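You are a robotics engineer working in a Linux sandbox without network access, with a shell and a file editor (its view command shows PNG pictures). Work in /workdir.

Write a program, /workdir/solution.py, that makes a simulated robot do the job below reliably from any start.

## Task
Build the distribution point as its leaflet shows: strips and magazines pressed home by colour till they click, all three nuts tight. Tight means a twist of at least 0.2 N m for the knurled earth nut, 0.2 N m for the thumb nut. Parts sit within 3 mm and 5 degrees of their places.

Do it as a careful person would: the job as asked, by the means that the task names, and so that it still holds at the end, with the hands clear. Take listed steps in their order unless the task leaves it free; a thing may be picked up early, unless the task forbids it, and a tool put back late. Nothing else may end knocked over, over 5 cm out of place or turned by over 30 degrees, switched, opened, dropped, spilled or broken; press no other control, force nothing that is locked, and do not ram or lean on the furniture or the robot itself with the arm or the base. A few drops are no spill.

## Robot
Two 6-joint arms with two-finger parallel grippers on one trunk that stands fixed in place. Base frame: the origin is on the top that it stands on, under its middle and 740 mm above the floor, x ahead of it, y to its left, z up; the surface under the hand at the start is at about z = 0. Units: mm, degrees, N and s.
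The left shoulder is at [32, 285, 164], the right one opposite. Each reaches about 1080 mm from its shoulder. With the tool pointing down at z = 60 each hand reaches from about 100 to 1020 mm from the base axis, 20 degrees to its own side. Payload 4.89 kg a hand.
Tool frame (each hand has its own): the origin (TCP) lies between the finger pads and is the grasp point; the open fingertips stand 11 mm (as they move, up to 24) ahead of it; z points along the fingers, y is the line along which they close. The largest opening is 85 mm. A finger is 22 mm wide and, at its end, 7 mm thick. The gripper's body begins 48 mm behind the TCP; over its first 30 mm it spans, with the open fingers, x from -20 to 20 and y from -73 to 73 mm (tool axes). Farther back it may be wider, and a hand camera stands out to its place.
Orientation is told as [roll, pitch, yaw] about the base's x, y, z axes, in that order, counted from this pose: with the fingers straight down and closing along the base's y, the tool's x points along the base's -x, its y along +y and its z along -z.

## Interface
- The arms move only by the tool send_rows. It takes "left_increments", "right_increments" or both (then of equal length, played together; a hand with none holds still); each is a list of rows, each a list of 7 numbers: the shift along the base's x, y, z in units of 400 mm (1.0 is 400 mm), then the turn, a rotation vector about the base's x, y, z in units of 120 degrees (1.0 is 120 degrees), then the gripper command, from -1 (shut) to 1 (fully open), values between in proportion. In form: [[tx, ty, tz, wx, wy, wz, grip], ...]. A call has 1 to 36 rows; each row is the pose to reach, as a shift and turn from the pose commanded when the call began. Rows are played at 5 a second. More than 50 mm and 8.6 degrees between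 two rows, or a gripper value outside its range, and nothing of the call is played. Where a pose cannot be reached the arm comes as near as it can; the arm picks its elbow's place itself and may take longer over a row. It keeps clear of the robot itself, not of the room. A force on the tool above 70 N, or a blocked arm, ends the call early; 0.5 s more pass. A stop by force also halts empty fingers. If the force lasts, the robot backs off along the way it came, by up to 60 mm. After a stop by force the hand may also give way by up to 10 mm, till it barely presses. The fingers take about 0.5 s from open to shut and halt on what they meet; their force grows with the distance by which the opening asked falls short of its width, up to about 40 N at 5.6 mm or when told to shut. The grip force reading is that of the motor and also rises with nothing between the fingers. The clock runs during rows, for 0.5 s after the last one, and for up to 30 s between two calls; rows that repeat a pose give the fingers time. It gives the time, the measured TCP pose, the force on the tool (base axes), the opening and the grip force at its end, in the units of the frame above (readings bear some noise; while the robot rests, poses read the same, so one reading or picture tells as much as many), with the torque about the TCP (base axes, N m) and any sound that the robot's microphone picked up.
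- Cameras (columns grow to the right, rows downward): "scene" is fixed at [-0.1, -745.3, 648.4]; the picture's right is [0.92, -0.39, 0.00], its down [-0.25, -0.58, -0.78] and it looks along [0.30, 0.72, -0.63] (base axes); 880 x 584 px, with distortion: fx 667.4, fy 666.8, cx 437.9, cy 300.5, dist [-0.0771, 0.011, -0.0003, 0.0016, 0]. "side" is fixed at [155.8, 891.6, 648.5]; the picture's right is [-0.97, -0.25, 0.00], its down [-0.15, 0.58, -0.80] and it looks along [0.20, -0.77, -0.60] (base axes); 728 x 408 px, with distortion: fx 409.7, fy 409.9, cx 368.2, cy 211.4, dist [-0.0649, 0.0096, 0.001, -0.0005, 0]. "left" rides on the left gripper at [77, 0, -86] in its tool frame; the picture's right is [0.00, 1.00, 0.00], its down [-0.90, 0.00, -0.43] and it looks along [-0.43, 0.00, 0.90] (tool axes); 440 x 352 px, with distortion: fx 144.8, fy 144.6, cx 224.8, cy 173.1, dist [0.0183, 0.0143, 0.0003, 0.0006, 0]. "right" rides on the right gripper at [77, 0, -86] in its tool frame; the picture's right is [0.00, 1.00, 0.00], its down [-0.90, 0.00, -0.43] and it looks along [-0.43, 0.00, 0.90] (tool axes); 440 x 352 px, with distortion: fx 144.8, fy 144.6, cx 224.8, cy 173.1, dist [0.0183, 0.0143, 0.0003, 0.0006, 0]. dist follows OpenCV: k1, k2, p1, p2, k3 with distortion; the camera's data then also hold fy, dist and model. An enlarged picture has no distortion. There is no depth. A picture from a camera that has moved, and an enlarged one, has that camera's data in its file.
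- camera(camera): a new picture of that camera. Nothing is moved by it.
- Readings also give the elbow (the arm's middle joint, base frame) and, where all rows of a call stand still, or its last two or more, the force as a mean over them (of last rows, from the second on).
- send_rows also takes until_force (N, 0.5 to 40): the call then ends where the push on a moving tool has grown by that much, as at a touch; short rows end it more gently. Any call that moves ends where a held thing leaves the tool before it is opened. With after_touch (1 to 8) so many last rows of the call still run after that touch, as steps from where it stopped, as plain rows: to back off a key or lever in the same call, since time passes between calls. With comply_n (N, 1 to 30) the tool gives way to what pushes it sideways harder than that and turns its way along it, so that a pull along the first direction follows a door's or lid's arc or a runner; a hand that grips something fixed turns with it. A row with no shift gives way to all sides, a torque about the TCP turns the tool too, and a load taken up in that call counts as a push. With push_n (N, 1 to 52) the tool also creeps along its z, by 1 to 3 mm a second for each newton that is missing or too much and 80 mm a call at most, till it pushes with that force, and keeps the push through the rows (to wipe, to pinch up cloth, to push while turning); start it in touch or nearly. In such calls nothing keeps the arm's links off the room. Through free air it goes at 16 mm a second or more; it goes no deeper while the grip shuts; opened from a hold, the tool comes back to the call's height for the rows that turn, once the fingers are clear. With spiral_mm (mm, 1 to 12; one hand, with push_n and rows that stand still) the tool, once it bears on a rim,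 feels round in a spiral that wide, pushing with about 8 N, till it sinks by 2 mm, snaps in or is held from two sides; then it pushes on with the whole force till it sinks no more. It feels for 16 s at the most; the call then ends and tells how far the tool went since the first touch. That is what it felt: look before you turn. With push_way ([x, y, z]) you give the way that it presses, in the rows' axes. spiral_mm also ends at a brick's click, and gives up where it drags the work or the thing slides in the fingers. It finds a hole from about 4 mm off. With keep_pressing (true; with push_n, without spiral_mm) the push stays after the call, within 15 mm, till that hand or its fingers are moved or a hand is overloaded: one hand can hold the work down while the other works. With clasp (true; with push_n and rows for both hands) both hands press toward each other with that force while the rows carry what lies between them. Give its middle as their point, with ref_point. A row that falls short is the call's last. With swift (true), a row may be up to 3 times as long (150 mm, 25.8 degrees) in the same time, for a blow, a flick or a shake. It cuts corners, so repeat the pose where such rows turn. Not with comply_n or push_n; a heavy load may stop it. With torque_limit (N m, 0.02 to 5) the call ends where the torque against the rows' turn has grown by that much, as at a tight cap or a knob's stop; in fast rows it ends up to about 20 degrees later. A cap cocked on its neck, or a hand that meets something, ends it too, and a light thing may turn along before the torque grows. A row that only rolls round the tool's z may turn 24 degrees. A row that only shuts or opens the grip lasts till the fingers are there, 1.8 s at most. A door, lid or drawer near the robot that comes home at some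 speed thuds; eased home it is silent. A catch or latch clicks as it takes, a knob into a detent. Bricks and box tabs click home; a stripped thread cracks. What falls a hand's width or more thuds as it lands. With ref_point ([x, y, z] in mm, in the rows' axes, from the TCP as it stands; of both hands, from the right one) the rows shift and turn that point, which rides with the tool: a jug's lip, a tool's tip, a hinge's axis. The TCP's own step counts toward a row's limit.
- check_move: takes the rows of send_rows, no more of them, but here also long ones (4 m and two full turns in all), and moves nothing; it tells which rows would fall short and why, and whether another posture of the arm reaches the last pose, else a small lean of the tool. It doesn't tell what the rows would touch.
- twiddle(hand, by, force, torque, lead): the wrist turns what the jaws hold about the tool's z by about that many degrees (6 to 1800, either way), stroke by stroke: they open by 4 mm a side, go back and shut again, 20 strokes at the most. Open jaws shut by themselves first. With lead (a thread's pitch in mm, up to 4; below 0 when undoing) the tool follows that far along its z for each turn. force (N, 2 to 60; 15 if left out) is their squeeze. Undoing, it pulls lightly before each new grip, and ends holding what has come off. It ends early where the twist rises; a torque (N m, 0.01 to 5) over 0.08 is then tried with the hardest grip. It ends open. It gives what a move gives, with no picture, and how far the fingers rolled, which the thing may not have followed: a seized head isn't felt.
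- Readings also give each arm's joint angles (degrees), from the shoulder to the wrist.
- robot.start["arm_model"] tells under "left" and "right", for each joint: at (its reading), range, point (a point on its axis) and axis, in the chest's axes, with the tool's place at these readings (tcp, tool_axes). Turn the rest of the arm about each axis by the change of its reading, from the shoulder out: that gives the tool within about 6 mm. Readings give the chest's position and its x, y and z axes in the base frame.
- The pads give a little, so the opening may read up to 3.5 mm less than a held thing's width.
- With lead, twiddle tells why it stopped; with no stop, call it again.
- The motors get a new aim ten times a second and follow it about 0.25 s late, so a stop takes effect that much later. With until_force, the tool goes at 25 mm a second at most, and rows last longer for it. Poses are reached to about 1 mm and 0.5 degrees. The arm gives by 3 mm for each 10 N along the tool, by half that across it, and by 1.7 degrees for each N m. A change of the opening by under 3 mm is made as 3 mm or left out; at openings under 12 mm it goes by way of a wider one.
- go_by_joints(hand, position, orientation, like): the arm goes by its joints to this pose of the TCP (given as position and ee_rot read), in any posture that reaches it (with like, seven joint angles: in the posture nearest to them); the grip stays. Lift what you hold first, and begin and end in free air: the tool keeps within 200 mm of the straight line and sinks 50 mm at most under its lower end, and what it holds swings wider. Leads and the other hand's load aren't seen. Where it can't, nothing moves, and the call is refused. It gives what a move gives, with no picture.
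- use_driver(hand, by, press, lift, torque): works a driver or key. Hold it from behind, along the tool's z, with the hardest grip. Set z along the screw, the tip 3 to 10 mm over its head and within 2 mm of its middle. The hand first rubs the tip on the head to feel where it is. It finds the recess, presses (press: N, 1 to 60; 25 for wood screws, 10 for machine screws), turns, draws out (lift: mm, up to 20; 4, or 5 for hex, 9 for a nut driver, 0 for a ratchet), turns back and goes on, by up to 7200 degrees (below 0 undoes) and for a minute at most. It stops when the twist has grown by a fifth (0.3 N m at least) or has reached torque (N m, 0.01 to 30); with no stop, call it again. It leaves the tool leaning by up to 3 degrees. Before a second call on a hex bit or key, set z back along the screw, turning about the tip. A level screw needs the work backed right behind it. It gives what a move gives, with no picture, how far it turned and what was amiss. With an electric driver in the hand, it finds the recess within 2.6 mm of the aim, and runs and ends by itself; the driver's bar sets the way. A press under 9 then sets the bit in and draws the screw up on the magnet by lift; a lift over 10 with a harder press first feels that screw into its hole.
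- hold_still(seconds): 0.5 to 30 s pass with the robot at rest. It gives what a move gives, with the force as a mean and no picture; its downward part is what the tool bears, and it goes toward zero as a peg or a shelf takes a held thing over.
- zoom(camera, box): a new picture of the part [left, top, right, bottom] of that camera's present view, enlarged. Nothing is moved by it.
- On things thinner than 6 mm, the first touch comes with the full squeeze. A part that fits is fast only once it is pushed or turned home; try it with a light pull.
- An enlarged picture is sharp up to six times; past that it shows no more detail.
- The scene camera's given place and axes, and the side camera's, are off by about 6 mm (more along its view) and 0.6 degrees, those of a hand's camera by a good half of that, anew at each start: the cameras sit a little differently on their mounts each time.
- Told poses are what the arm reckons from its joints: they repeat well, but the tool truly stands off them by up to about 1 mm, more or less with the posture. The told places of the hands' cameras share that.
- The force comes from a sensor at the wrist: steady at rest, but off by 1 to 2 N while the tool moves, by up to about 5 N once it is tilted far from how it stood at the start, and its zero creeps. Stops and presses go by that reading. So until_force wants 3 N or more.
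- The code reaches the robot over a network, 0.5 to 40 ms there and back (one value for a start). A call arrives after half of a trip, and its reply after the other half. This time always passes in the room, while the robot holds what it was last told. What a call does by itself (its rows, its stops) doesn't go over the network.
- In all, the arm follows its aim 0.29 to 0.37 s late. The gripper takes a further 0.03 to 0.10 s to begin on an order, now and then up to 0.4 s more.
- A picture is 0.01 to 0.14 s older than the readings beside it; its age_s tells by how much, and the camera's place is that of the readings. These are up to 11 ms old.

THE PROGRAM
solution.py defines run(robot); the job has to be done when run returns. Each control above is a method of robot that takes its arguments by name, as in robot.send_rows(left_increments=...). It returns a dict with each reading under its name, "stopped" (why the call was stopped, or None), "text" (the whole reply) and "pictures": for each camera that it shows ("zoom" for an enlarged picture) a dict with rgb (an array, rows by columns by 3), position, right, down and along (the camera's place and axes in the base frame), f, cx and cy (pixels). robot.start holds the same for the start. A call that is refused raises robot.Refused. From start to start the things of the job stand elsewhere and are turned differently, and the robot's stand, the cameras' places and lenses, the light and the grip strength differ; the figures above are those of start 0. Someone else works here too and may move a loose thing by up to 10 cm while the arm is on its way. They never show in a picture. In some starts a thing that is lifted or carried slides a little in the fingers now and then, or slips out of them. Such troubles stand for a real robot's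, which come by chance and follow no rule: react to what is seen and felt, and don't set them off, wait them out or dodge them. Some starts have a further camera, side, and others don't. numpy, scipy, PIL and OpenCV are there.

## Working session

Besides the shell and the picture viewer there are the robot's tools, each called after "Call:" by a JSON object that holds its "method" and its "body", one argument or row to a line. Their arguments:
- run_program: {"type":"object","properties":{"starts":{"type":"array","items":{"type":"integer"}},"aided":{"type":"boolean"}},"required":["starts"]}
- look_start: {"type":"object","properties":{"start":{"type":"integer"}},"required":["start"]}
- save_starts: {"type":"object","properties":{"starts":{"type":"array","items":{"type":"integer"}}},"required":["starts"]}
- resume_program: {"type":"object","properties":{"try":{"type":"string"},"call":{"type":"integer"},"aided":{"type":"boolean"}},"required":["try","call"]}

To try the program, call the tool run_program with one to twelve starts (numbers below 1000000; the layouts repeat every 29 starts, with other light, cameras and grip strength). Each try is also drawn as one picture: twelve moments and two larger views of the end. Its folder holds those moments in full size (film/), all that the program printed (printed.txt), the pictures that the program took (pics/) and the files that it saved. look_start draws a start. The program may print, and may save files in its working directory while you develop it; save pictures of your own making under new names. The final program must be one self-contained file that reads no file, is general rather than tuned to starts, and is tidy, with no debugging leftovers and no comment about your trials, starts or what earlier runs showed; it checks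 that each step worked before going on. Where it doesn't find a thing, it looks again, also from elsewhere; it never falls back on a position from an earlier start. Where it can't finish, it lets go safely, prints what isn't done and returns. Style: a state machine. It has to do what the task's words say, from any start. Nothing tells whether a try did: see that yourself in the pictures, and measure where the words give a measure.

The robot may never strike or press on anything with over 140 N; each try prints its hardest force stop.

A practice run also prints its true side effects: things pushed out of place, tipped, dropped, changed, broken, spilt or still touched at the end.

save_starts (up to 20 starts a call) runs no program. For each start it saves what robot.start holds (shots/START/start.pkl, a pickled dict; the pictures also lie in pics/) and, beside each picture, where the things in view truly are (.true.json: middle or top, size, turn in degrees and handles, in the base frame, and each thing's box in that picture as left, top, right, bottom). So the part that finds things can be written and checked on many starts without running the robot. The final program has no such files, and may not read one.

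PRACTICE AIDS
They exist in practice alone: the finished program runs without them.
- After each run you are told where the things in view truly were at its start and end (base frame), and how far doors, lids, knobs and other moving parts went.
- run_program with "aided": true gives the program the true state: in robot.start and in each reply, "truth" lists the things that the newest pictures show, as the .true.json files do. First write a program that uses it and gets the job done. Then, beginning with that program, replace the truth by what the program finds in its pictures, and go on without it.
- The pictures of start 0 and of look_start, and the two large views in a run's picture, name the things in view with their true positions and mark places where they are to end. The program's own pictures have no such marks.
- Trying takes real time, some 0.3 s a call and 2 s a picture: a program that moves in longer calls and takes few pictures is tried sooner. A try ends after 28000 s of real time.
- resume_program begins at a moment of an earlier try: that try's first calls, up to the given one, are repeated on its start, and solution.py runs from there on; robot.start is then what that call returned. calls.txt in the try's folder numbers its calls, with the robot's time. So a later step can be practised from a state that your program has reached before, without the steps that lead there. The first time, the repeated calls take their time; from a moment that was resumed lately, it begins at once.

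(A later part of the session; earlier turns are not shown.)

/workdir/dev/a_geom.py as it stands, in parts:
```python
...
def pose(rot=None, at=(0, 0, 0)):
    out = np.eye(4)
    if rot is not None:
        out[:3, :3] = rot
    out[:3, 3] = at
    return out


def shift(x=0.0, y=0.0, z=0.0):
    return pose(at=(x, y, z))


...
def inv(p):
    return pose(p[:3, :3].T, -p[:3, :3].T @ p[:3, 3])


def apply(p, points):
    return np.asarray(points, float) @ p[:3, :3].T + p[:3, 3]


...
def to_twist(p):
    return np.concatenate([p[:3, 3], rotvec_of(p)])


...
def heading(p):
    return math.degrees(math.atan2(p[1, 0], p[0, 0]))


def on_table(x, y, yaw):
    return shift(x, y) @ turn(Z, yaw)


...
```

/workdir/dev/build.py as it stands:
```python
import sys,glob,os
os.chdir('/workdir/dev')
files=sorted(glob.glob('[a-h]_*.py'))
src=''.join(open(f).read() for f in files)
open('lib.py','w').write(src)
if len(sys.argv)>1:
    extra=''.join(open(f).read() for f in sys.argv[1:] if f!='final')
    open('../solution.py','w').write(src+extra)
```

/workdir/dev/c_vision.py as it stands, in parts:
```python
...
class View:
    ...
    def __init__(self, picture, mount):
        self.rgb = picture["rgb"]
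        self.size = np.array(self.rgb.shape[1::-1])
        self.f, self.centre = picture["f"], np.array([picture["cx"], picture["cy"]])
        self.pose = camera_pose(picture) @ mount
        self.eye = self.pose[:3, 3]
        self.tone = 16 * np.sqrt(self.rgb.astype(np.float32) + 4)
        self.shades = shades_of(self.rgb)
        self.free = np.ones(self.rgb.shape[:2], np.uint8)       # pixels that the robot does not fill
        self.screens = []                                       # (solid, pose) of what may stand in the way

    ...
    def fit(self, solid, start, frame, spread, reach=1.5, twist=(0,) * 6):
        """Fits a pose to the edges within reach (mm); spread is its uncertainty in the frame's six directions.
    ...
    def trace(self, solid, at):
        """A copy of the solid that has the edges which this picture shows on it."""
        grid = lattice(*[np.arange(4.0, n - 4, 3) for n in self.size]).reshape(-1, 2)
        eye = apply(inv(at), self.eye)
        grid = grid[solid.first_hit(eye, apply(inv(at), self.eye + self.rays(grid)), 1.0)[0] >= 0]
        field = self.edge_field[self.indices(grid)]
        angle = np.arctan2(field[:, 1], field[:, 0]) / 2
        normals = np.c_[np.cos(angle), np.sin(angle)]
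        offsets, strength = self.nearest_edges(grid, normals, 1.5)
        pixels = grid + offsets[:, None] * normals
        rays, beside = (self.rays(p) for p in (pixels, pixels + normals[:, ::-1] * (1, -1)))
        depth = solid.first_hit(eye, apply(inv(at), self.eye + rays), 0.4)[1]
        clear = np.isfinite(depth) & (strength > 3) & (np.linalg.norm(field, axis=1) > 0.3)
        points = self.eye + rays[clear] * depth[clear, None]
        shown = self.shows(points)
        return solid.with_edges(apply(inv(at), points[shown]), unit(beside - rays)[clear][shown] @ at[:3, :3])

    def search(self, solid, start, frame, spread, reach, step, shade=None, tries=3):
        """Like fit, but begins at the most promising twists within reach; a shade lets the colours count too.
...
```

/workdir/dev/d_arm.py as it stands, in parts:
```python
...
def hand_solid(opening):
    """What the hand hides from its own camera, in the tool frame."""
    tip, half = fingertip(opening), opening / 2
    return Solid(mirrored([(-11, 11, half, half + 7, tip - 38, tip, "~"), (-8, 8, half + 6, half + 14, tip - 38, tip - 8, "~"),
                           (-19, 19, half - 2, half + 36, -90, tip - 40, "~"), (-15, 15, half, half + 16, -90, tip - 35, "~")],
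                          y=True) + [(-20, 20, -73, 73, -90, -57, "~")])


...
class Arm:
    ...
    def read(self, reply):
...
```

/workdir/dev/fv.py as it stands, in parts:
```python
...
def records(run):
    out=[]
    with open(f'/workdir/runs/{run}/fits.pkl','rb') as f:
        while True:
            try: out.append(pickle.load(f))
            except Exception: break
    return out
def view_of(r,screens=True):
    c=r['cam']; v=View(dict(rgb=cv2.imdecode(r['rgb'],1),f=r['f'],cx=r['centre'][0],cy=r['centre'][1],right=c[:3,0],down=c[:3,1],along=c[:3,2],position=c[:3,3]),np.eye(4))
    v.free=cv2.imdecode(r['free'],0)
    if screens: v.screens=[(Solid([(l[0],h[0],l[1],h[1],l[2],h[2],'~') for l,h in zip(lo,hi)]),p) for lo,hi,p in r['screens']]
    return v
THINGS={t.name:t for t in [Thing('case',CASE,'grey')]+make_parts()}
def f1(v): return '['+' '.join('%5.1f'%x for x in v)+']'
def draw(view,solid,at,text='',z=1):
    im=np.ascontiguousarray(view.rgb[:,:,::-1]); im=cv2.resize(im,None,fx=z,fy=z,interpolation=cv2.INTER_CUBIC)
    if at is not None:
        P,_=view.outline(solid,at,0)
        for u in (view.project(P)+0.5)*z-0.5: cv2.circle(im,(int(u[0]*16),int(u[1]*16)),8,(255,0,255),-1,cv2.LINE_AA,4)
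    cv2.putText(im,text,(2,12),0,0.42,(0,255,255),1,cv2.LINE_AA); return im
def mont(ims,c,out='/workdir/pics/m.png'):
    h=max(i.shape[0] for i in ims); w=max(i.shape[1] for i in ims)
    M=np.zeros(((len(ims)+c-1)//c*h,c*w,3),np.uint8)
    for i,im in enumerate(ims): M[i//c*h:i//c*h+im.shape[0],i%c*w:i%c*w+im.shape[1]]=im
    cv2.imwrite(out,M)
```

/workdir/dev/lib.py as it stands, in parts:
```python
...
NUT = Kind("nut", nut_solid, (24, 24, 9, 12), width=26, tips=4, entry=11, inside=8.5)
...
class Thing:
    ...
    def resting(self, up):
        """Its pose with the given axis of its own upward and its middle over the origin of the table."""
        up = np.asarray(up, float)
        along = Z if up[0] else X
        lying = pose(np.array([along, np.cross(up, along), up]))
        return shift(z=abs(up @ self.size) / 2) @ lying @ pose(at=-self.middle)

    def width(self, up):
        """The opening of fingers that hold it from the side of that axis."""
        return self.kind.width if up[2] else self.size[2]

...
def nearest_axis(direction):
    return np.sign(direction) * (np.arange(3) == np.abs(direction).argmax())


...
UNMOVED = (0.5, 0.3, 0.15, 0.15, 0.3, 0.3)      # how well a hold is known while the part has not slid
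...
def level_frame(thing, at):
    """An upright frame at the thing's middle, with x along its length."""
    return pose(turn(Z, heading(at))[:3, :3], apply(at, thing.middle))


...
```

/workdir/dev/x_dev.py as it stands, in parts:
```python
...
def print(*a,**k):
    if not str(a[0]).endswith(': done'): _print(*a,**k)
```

View /workdir/pics/m.png

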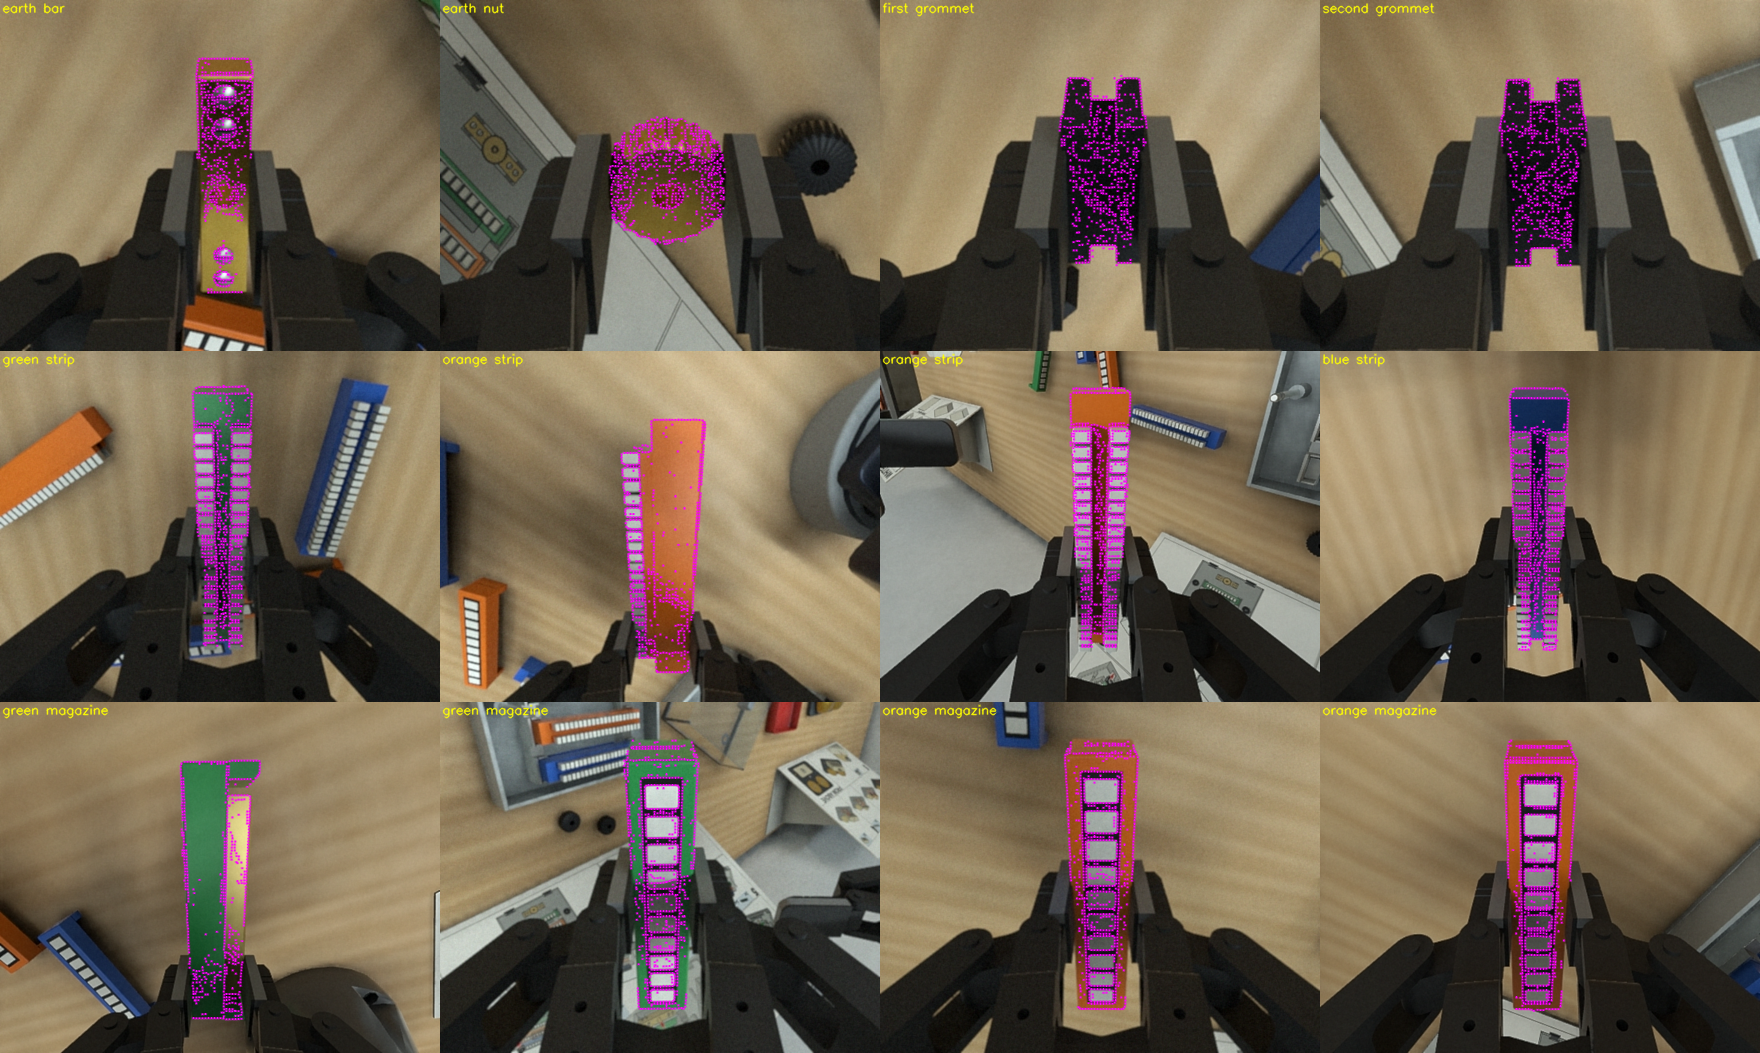

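```bash
cd /workdir/dev; cat > t4.py <<'EOF'
from fv import *
for run in ['019_start0','019_start1','019_start2','019_start10']:
    R=[r for r in records(run) if r['caller']=='measure_hold']
    for r in (R[0],R[4],R[-1]):
        g=cv2.imdecode(r['rgb'],1).astype(np.float32); m=cv2.GaussianBlur(g,(0,0),2); d=g-cv2.GaussianBlur(g,(0,0),1.2)
        out=[]
        for lo,hi in [(0,12),(12,25),(25,40),(40,70),(70,110),(110,160),(160,230)]:
            s=(m>=lo)&(m<hi); out.append('%4.1f'%(1.48*np.median(np.abs(d[s]))) if s.sum()>500 else '  - ')
        print(run,r['k'],r['side'],'%.1f'%(r['f']/144.8),out)
EOF
python3 t4.py
cat > t5.py <<'EOF'
from fv import *
R={r['k']:r for r in records('019_start10')}
ims=[draw(view_of(R[k]),None,None,str(k),2)[100:600,200:700] for k in sorted(k for k in R if R[k]['caller']=='measure_hold' and 'nut' in R[k]['name'])[:6]]
mont(ims,3)
EOF
python3 t5.py
```

```text
019_start0 46 right 3.2 [' 1.8', ' 2.0', ' 1.9', ' 3.1', ' 1.9', ' 1.8', ' 2.0']
019_start0 61 right 4.1 [' 2.3', ' 2.1', ' 2.0', ' 2.5', ' 2.5', ' 2.0', ' 2.0']
019_start0 287 right 4.4 [' 2.0', ' 1.9', ' 2.0', ' 2.1', ' 2.4', ' 2.3', ' 2.1']
019_start1 57 right 3.1 ['  - ', ' 2.1', ' 2.2', ' 3.2', ' 2.3', ' 2.2', ' 2.0']
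019_start1 74 right 4.0 [' 2.9', ' 2.3', ' 2.1', ' 3.0', ' 2.2', ' 2.1', ' 1.9']
019_start1 77 right 4.0 [' 2.4', ' 2.3', ' 2.2', ' 2.5', ' 2.6', ' 2.3', ' 2.1']
019_start2 55 right 3.1 ['  - ', ' 1.5', ' 1.5', ' 4.4', ' 1.5', ' 1.4', ' 1.3']
019_start2 71 left 4.8 [' 2.0', ' 2.0', ' 1.8', ' 2.2', ' 1.7', ' 1.6', ' 1.8']
019_start2 107 left 5.0 [' 2.5', ' 2.3', ' 1.8', ' 2.1', ' 2.0', ' 1.9', ' 2.1']
019_start10 43 right 3.1 [' 0.9', ' 0.9', ' 0.9', ' 1.2', ' 0.8', ' 0.8', ' 0.7']
019_start10 57 right 4.0 [' 1.7', ' 1.1', ' 0.9', ' 1.2', ' 0.9', ' 0.8', ' 0.7']
019_start10 92 right 4.0 [' 2.1', ' 1.1', ' 0.9', ' 1.2', ' 1.0', ' 0.9', ' 0.8']
```

View /workdir/pics/m.png

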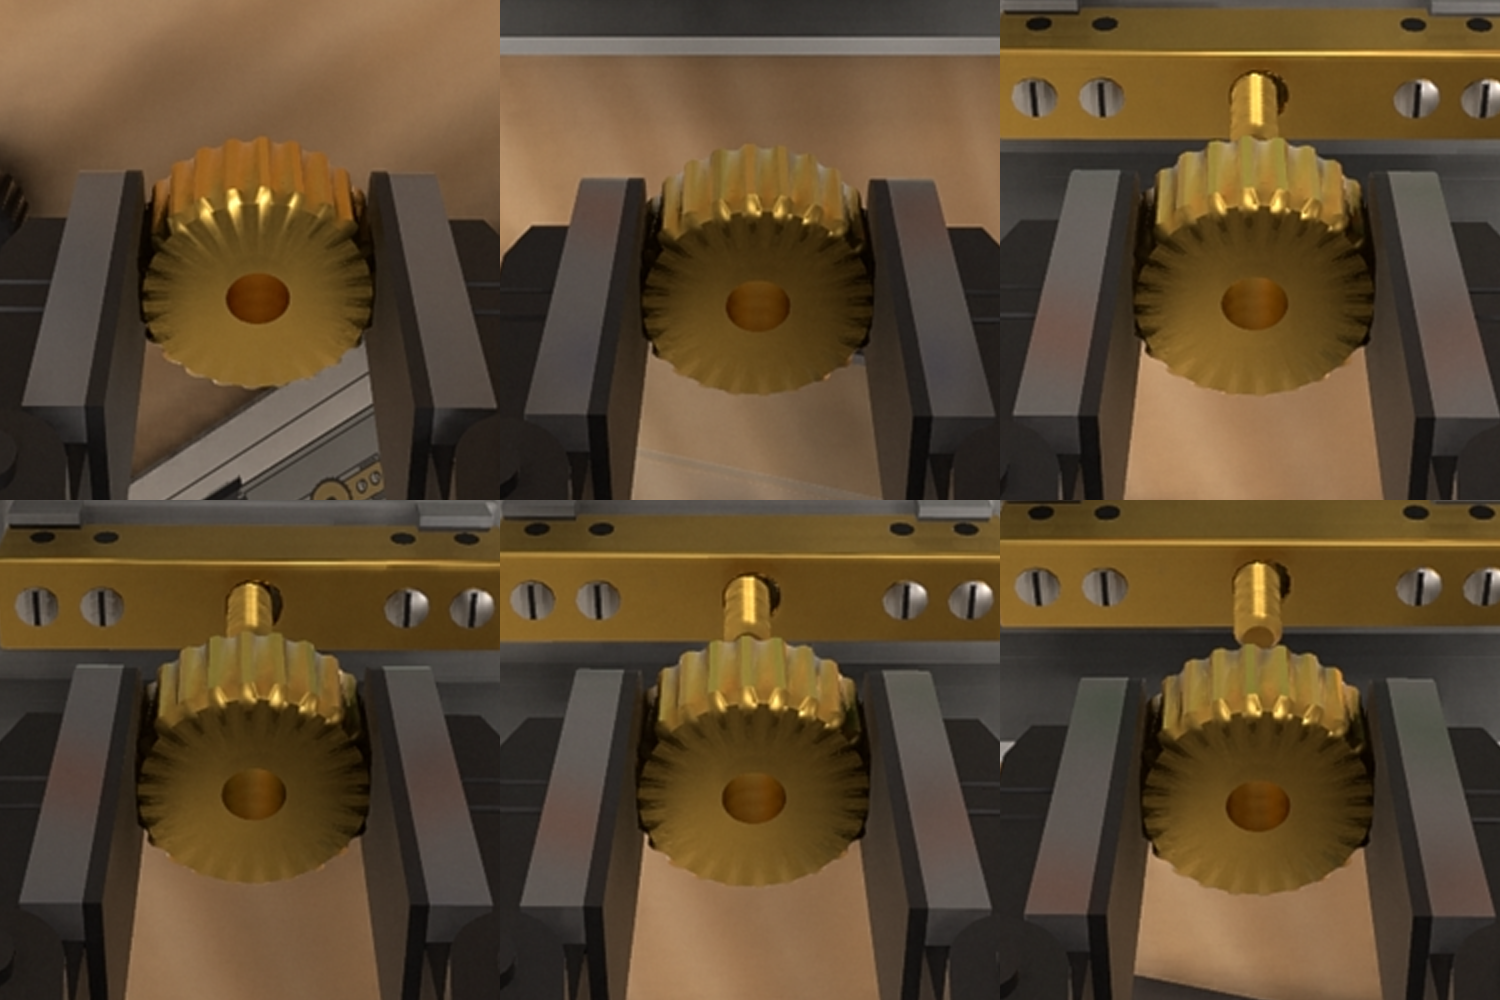

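```bash
cd /workdir/dev; cp c_vision.py c_vision.bak; python3 - <<'EOF'
s=open('c_vision.py').read()
s=s.replace('''        self.tone = 16 * np.sqrt(self.rgb.astype(np.float32) + 4)
''','''        self.tone = self.rgb.astype(np.float32)
        grain = np.median(np.abs(self.tone - cv2.GaussianBlur(self.tone, (0, 0), 1.2))[::3, ::3])
        self.tone *= 0.9 / max(grain, 0.9)
''')
s=s.replace('(strength > 3) & (np.linalg.norm(field, axis=1) > 0.3)','(strength > 4) & (np.linalg.norm(field, axis=1) > 0.35)')
open('c_vision.py','w').write(s)
EOF
python3 build.py
cat > t3.py <<'EOF'
from fv import *
import time
ims=[]
for run in sys.argv[1:]:
    R=[r for r in records(run) if r['caller']=='measure_hold']; last=None; n=0
    for r in R:
        t=THINGS[r['name']]; v=view_of(r,False); tool=r['frame']
        w=t.width(nearest_axis(-(inv(tool)@r['start'])[2,:3])); v.screens=[(hand_solid(round(w)),tool)]
        key=(r['name'],r['side'])
        if key!=last:
            last=key; at=v.fit(t.solid,r['start'],tool,UNMOVED)[0]; tr=v.trace(t.solid,at); hold=inv(tool)@at; n=0
            print(run,key,'points',len(tr.points)); ims.append(draw(v,tr,at,r['name'])); continue
        n+=1
        if n>5: continue
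        guess=tool@hold
        a0,q0=v.fit(tr,guess,tool,UNMOVED,0.6)
        a1,q1=v.search(tr,guess,tool,(0.5,0.3,8,0.2,0.7,0.3),(0,0,15,0,0,0),(1,1,1,1,1,1),None,2)
        a2,q2=v.search(tr,guess,tool,(8,0.8,8,0.5,8,0.5),(15,0,15,0,12,0),(1.5,1,1.5,1,3,1))
        af,qf=v.search(tr,tool@shift(40,0,0)@hold,tool,(8,0.8,8,0.5,8,0.5),(9,0,9,0,12,0),(1.5,1,1.5,1,3,1))
        d=lambda a: f1(to_twist(inv(tool)@a@inv(hold))[[0,2,4]])
        print('  ',r['k'],'%.2f'%q0,d(a0),' down %.2f'%q1,d(a1),' free %.2f'%q2,d(a2),' false %.2f'%qf)
mont([ims[i] for i in (0,1,2,5,8,13,14,18,20)],5)
EOF
python3 t3.py 019_start0 019_start1 019_start2 019_start10
```

```text
019_start0 ('earth bar', 'right') points 428
   49 0.73 [  0.1   0.0  -0.1]  down 0.73 [  0.0   0.1  -0.2]  free 0.73 [  0.0   0.1  -0.2]  false 0.44
   51 0.71 [  0.1  -0.1   0.0]  down 0.71 [  0.2  -0.4   0.2]  free 0.71 [  0.2  -0.4   0.2]  false 0.38
019_start0 ('earth nut', 'right') points 413
   61 0.78 [  0.1  -0.1  -0.1]  down 0.79 [  0.2  -0.2  -0.2]  free 0.79 [  0.2  -0.2  -0.3]  false 0.34
   63 0.77 [  0.1  -0.1  -0.2]  down 0.77 [  0.2  -0.2  -0.3]  free 0.76 [  0.2  -0.2  -0.4]  false 0.33
   65 0.73 [  0.1  -0.1  -0.1]  down 0.73 [  0.3  -0.3  -0.1]  free 0.73 [  0.3  -0.4  -0.2]  false 0.32
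   69 0.75 [  0.1  -0.1  -0.1]  down 0.75 [  0.3  -0.3  -0.2]  free 0.75 [  0.3  -0.3  -0.2]  false 0.33
019_start0 ('first grommet', 'right') points 143
   80 0.96 [ -0.0   0.0   0.0]  down 0.96 [ -0.0   0.0  -0.0]  free 0.96 [ -0.0   0.0  -0.0]  false 0.42
   82 0.94 [  0.0  -0.0   0.0]  down 0.94 [  0.0  -0.1   0.1]  free 0.94 [  0.0  -0.1   0.1]  false 0.79
019_start0 ('second grommet', 'right') points 133
   93 0.95 [  0.0  -0.0   0.1]  down 0.96 [  0.0  -0.1   0.2]  free 0.96 [  0.0  -0.1   0.2]  false 0.51
   95 0.92 [ -0.0  -0.0   0.2]  down 0.92 [ -0.0  -0.1   0.4]  free 0.92 [ -0.1  -0.1   0.5]  false 0.53
   97 0.92 [  0.0  -0.0   0.1]  down 0.91 [  0.0  -0.1   0.3]  free 0.92 [  0.0  -0.1   0.4]  false 0.51
   100 0.94 [  0.0  -0.0   0.0]  down 0.94 [  0.0  -0.1   0.1]  free 0.95 [  0.0  -0.1   0.1]  false 0.70
   103 0.91 [  0.0  -0.1  -0.0]  down 0.92 [  0.1  -0.1  -0.0]  free 0.91 [  0.1  -0.1  -0.0]  false 0.50
019_start0 ('green strip', 'right') points 667
   114 0.91 [  0.0  -0.0   0.0]  down 0.91 [  0.0  -0.0   0.0]  free 0.90 [  0.0  -0.0   0.0]  false 0.59
   115 0.87 [  0.0  -0.0   0.1]  down 0.87 [  0.0  -0.0   0.1]  free 0.87 [  0.0  -0.1   0.1]  false 0.54
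   118 0.86 [  0.0  -0.0   0.1]  down 0.86 [  0.0  -0.0   0.1]  free 0.86 [  0.0  -0.1   0.1]  false 0.56
   121 0.85 [  0.1  -0.1   0.1]  down 0.85 [  0.1  -0.1   0.1]  free 0.86 [  0.1  -0.1   0.1]  false 0.58
   124 0.83 [  0.1  -0.1   0.1]  down 0.83 [  0.1  -0.1   0.1]  free 0.83 [  0.1  -0.1   0.1]  false 0.55
019_start0 ('orange strip', 'right') points 462
   147 0.81 [ -0.2   0.0   0.2]  down 0.81 [ -0.2   0.0   0.2]  free 0.81 [ -0.2   0.0   0.2]  false 0.53
019_start0 ('orange strip', 'left') points 806
   155 0.76 [ -0.1  -0.0   0.0]  down 0.76 [ -0.1  -0.0   0.0]  free 0.77 [ -0.1  -0.0   0.0]  false 0.56
   157 0.77 [ -0.1  -0.1   0.1]  down 0.78 [ -0.0  -0.1   0.1]  free 0.78 [ -0.0  -0.1   0.1]  false 0.48
019_start0 ('blue strip', 'left') points 816
   168 0.82 [ -0.0  -0.0   0.0]  down 0.82 [  0.0  -0.1   0.1]  free 0.82 [  0.0  -0.1   0.1]  false 0.51
   170 0.83 [  0.0  -0.0   0.1]  down 0.82 [  0.0  -0.1   0.1]  free 0.83 [  0.0  -0.1   0.1]  false 0.53
019_start0 ('green magazine', 'left') points 541
   179 0.62 [  0.0   0.1  -0.1]  down 0.62 [  0.1   0.1  -0.2]  free 0.62 [  0.1   0.1  -0.2]  false 0.41
019_start0 ('green magazine', 'right') points 669
   186 0.62 [  0.4   0.3   0.2]  down 0.85 [ -0.2   2.3   0.9]  free 0.84 [ -0.2   2.3   0.9]  false 0.62
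   188 0.60 [  0.3   0.3   0.1]  down 0.85 [ -0.2   2.4   0.8]  free 0.85 [ -0.2   2.4   0.8]  false 0.56
   192 0.60 [  0.3   0.2   0.2]  down 0.83 [ -0.2   2.3   0.9]  free 0.83 [ -0.2   2.3   0.9]  false 0.59
019_start0 ('orange magazine', 'right') points 640
019_start0 ('orange magazine', 'left') points 796
   209 0.76 [  0.3   0.3  -0.1]  down 0.87 [  0.2   0.9   0.1]  free 0.88 [  0.2   0.9   0.2]  false 0.63
   211 0.77 [  0.3   0.5  -0.0]  down 0.87 [  0.1   1.1   0.1]  free 0.87 [  0.1   1.1   0.1]  false 0.65
019_start0 ('blue magazine', 'left') points 771
   221 0.56 [ -0.1   0.2  -0.6]  down 0.87 [  0.1   3.0   0.1]  free 0.87 [  0.1   3.0   0.1]  false 0.65
   222 0.56 [ -0.1   0.2  -0.5]  down 0.88 [  0.0   3.1   0.1]  free 0.88 [  0.0   3.1   0.1]  false 0.67
   226 0.57 [ -0.1   0.2  -0.5]  down 0.88 [  0.0   3.1   0.1]  free 0.88 [  0.0   3.1   0.1]  false 0.66
019_start0 ('cover', 'right') points 454
   237 0.91 [  0.0   0.0   0.0]  down 0.90 [ -0.0   0.1   0.1]  free 0.90 [ -0.0   0.1   0.1]  false 0.53
   239 0.87 [  0.1   0.0  -0.0]  down 0.88 [  0.0   0.0  -0.0]  free 0.87 [  0.1   0.0  -0.0]  false 0.51
019_start0 ('first thumb nut', 'right') points 250
   250 0.83 [  0.0  -0.0  -0.0]  down 0.84 [  0.1   0.0  -0.2]  free 0.84 [  0.0  -0.0   0.0]  false 0.41
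   252 0.86 [  0.0   0.0  -0.1]  down 0.87 [ -0.0   0.1  -0.3]  free 0.87 [  0.0   0.1  -0.3]  false 0.38
   254 0.89 [ -0.0   0.0   0.0]  down 0.88 [ -0.1   0.0   0.0]  free 0.88 [ -0.1   0.0   0.0]  false 0.44
   256 0.88 [  0.0  -0.0  -0.1]  down 0.88 [  0.1  -0.1  -0.2]  free 0.87 [  0.1  -0.1  -0.1]  false 0.55
   258 0.88 [ -0.0   0.0   0.0]  down 0.88 [  0.0   0.0  -0.0]  free 0.88 [ -0.0  -0.0   0.1]  false 0.49
019_start1 ('earth bar', 'right') points 357
   60 0.85 [  0.0  -0.0   0.1]  down 0.85 [  0.1  -0.1   0.1]  free 0.86 [  0.1  -0.1   0.1]  false 0.52
   62 0.81 [ -0.0   0.0   0.1]  down 0.81 [ -0.0   0.0   0.1]  free 0.81 [ -0.0   0.0   0.1]  false 0.56
   66 0.84 [ -0.0  -0.0   0.0]  down 0.85 [  0.0  -0.1   0.1]  free 0.84 [  0.0  -0.1   0.1]  false 0.55
019_start1 ('earth nut', 'right') points 484
   76 0.77 [  0.1  -0.0  -0.1]  down 0.78 [  0.1  -0.1  -0.2]  free 0.78 [  0.2  -0.1  -0.2]  false 0.41
   77 0.76 [  0.1  -0.1  -0.0]  down 0.76 [  0.1  -0.2  -0.0]  free 0.76 [  0.1  -0.2   0.2]  false 0.32
019_start2 ('earth bar', 'right') points 382
   58 0.82 [  0.1  -0.0  -0.1]  down 0.83 [  0.1  -0.0  -0.1]  free 0.83 [  0.0   0.0  -0.1]  false 0.47
   60 0.83 [  0.0   0.0  -0.0]  down 0.83 [  0.0   0.1  -0.1]  free 0.83 [  0.0   0.1  -0.1]  false 0.51
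019_start2 ('earth nut', 'right') points 773
019_start2 ('earth nut', 'left') points 736
   73 0.84 [  0.0  -0.0  -0.1]  down 0.84 [  0.0  -0.0  -0.2]  free 0.84 [  0.0  -0.0  -0.2]  false 0.36
   75 0.82 [  0.0  -0.0  -0.1]  down 0.82 [  0.0  -0.0  -0.1]  free 0.83 [  0.0  -0.0  -0.1]  false 0.30
   77 0.84 [  0.0  -0.0  -0.0]  down 0.84 [  0.0   0.0  -0.1]  free 0.84 [  0.0   0.0  -0.2]  false 0.39
   79 0.85 [ -0.0   0.0  -0.0]  down 0.85 [ -0.0   0.1  -0.1]  free 0.85 [ -0.0   0.1  -0.1]  false 0.19
   81 0.83 [  0.0  -0.0  -0.0]  down 0.83 [  0.0  -0.0  -0.1]  free 0.83 [  0.0  -0.0  -0.2]  false 0.46
019_start10 ('earth bar', 'right') points 387
   46 0.87 [  0.0  -0.0  -0.0]  down 0.86 [  0.0  -0.0  -0.0]  free 0.87 [  0.0  -0.0  -0.0]  false 0.48
   47 0.88 [  0.0  -0.1  -0.0]  down 0.87 [  0.1  -0.1   0.0]  free 0.87 [  0.1  -0.1   0.0]  false 0.48
019_start10 ('earth nut', 'right') points 628
   57 0.57 [  0.1   0.0   0.0]  down 0.56 [  0.8  -0.6  -0.1]  free 0.58 [  2.4  -0.5  -4.5]  false 0.32
   58 0.59 [  0.1   0.0  -0.0]  down 0.59 [  0.5  -0.1  -0.1]  free 0.60 [  0.2   4.0 -10.2]  false 0.32
   61 0.55 [  0.1   0.0  -0.1]  down 0.56 [  0.7  -0.6   0.5]  free 0.59 [ -0.4   3.4  -6.8]  false 0.29
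   64 0.56 [  0.2  -0.0  -0.1]  down 0.60 [  0.5  -0.4   0.2]  free 0.59 [  0.2   3.7 -10.0]  false 0.34
   67 0.56 [  0.1   0.0  -0.0]  down 0.59 [  0.7  -0.4  -0.2]  free 0.59 [  1.8  -0.7  -2.4]  false 0.33
```

View /workdir/pics/m.png

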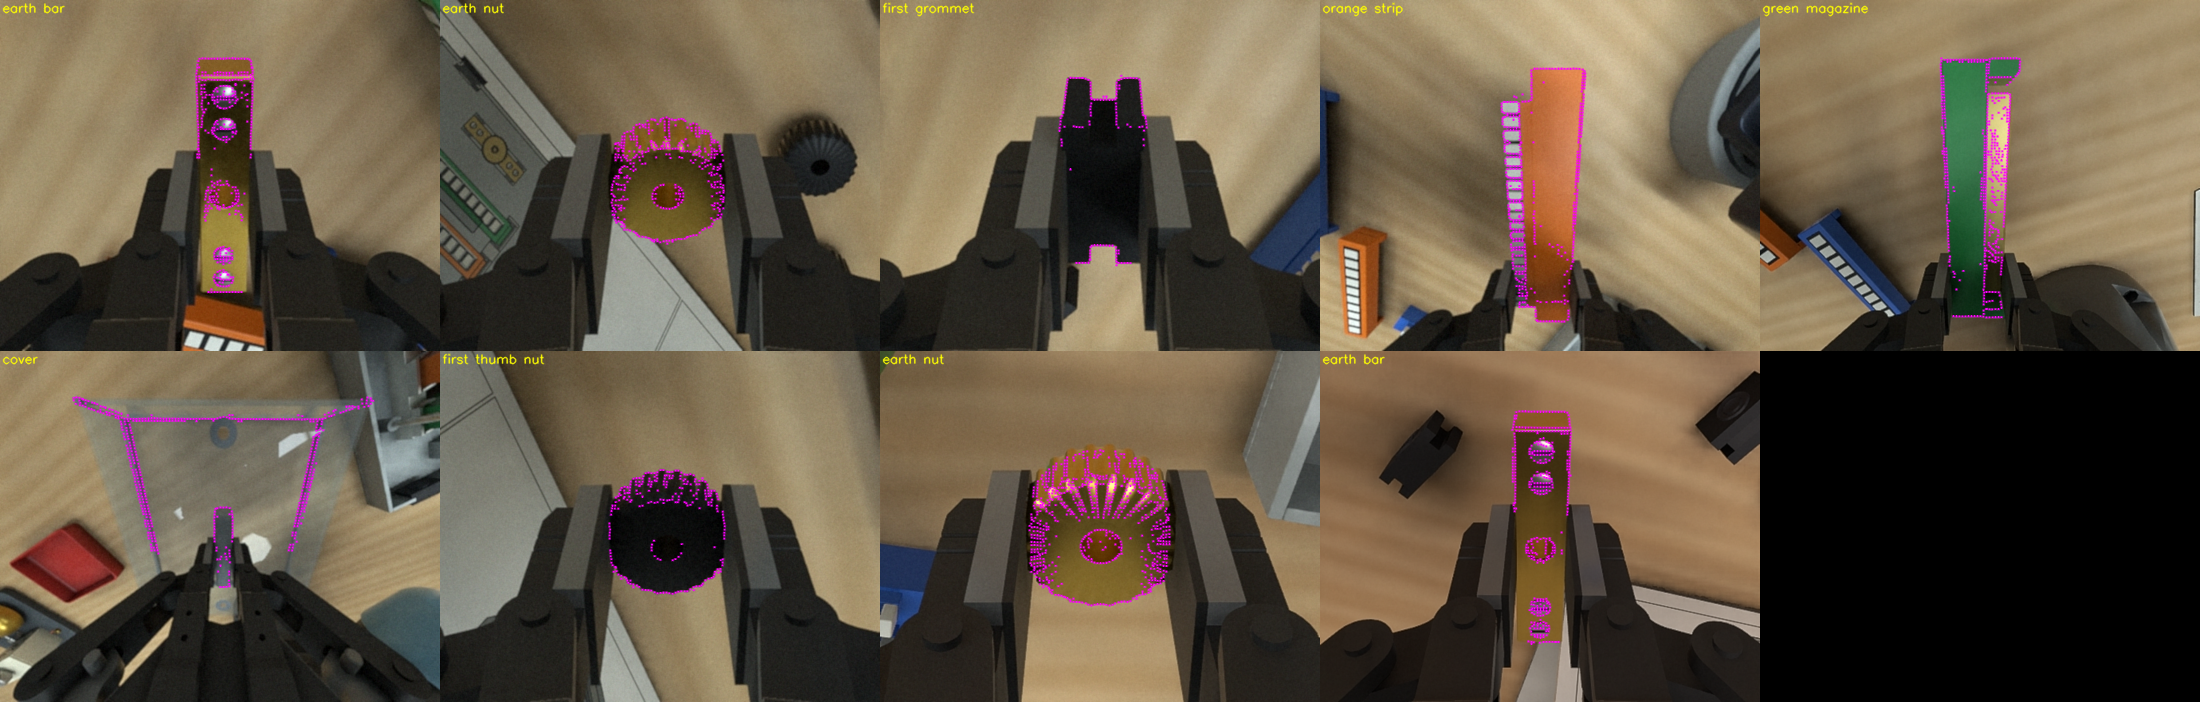

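```bash
cd /workdir/dev; grep -h -A0 "" ../shots/0/*scene*.true.json 2>/dev/null | head -c 1500; ls ../shots/0 ../shots/0/pics | head -20
cat > t6.py <<'EOF'
from fv import *
ims=[]
for run in ['018_start0','018_start1','018_start2','018_start10','019_start0','019_start1','019_start2','019_start10']:
    try: R=[r for r in records(run) if r['caller']=='measure_lying' and r['name']!='case']
    except Exception: continue
    for a,b in zip(R,R[1:]):
        if a['name']!=b['name'] or b['n']-a['n']!=3 or a['at'][2,3]>15: continue
        t=THINGS[a['name']]; va,vb=view_of(a),view_of(b); up=nearest_axis(a['at'][2,:3])
        base=on_table(*apply(b['at'],t.middle)[:2],heading(b['at']))@t.resting(up); out=[]
        for z in (0,1.5):
            g=shift(z=z)@base; ps=[v.fit(t.solid,g,level_frame(t,g),(5,5,0.01,0.01,0.01,5),2.5) for v in (va,vb)]
            out.append((apply(inv(pose(b['tool'][:3,:3])),ps[1][0][:3,3]-ps[0][0][:3,3])[0],ps[0][1],ps[1][1]))
        z0=-out[0][0]*1.5/(out[1][0]-out[0][0])
        zz=[v.fit(t.solid,base,level_frame(t,base),(5,5,5,0.01,0.01,5),2.5)[0][2,3]-base[2,3] for v in (va,vb)]
        print(run,a['side'],a['name'],'z by triangulation %.1f'%z0,'z by size',f1(zz),'shares',f1(np.array(out)[:,1:].ravel()*10))
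        if t.kind is NUT: g=shift(z=z0)@base; ims.append(draw(vb,t.solid,vb.fit(t.solid,g,level_frame(t,g),(5,5,0.01,0.01,0.01,5),2.5)[0],a['name'],2)[150:550,240:640])
mont(ims[:8],4)
EOF
python3 t6.py
```

```text
../shots/0:
pics
start.pkl

../shots/0/pics:
000_left.json
000_left.png
000_left.true.json
000_right.json
000_right.png
000_right.true.json
000_scene.json
000_scene.png
000_scene.true.json
000_side.json
000_side.png
000_side.true.json
018_start0 right earth bar z by triangulation 1.2 z by size [ -0.2   0.9] shares [  8.4   7.7   8.0   7.7]
018_start1 right earth bar z by triangulation -0.0 z by size [  1.4   0.7] shares [  8.2   8.4   8.6   9.0]
018_start2 right earth bar z by triangulation 1.3 z by size [  2.5   1.1] shares [  7.1   8.1   8.6   8.2]
018_start10 right earth bar z by triangulation -1.1 z by size [  1.4  -0.2] shares [  8.7   7.9   8.5   8.6]
019_start0 right earth bar z by triangulation 1.4 z by size [ -0.2   0.5] shares [  8.4   7.8   8.0   7.8]
019_start0 right earth nut z by triangulation 0.5 z by size [ -1.4   3.3] shares [  4.9   6.3   6.1   6.5]
019_start0 right first grommet z by triangulation -0.7 z by size [  1.5   1.5] shares [  8.5   8.3   8.7   8.4]
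019_start0 right second grommet z by triangulation 0.6 z by size [  1.4   1.4] shares [  8.7   8.1   8.9   8.3]
019_start0 right green strip z by triangulation 23.9 z by size [ -0.1   0.8] shares [  8.5   7.3   7.7   7.5]
019_start0 right orange strip z by triangulation 1.0 z by size [  2.8   1.7] shares [  6.7   6.6   7.7   7.6]
019_start0 left blue strip z by triangulation 0.6 z by size [ -0.5  -1.0] shares [  8.6   8.2   8.1   6.6]
019_start0 left green magazine z by triangulation -3.6 z by size [ -0.1  -0.4] shares [  8.5   7.9   8.4   7.2]
019_start0 right orange magazine z by triangulation -0.7 z by size [  0.5   0.8] shares [  9.1   8.2   9.0   8.2]
019_start0 left orange magazine z by triangulation 1.9 z by size [ -0.9  -1.1] shares [  9.4   7.6   7.8   5.3]
019_start0 left blue magazine z by triangulation -2.5 z by size [ -0.7  -0.5] shares [  9.1   8.6   7.7   6.4]
019_start0 right cover z by triangulation 3.2 z by size [  0.8   0.6] shares [  7.1   6.9   7.5   6.6]
019_start0 right first thumb nut z by triangulation 1.4 z by size [  5.4   2.0] shares [  4.3   5.4   4.9   6.0]
019_start1 right earth bar z by triangulation 0.2 z by size [  1.8   0.7] shares [  7.9   8.5   9.1   8.9]
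019_start1 right earth nut z by triangulation 0.0 z by size [  1.6   2.9] shares [  5.3   6.7   6.0   6.3]
019_start2 right earth bar z by triangulation -1.0 z by size [  2.4   1.0] shares [  7.0   8.0   8.3   8.4]
019_start2 right earth nut z by triangulation 1.0 z by size [ -4.4  -4.5] shares [  4.5   5.4   4.5   5.2]
019_start2 left earth nut z by triangulation -0.6 z by size [  4.5   1.2] shares [  5.9   6.7   5.7   7.4]
019_start10 right earth bar z by triangulation -0.6 z by size [  0.9   0.4] shares [  8.6   7.7   9.0   8.9]
019_start10 right earth nut z by triangulation 0.1 z by size [  1.4   1.4] shares [  6.6   6.7   5.8   7.2]
```

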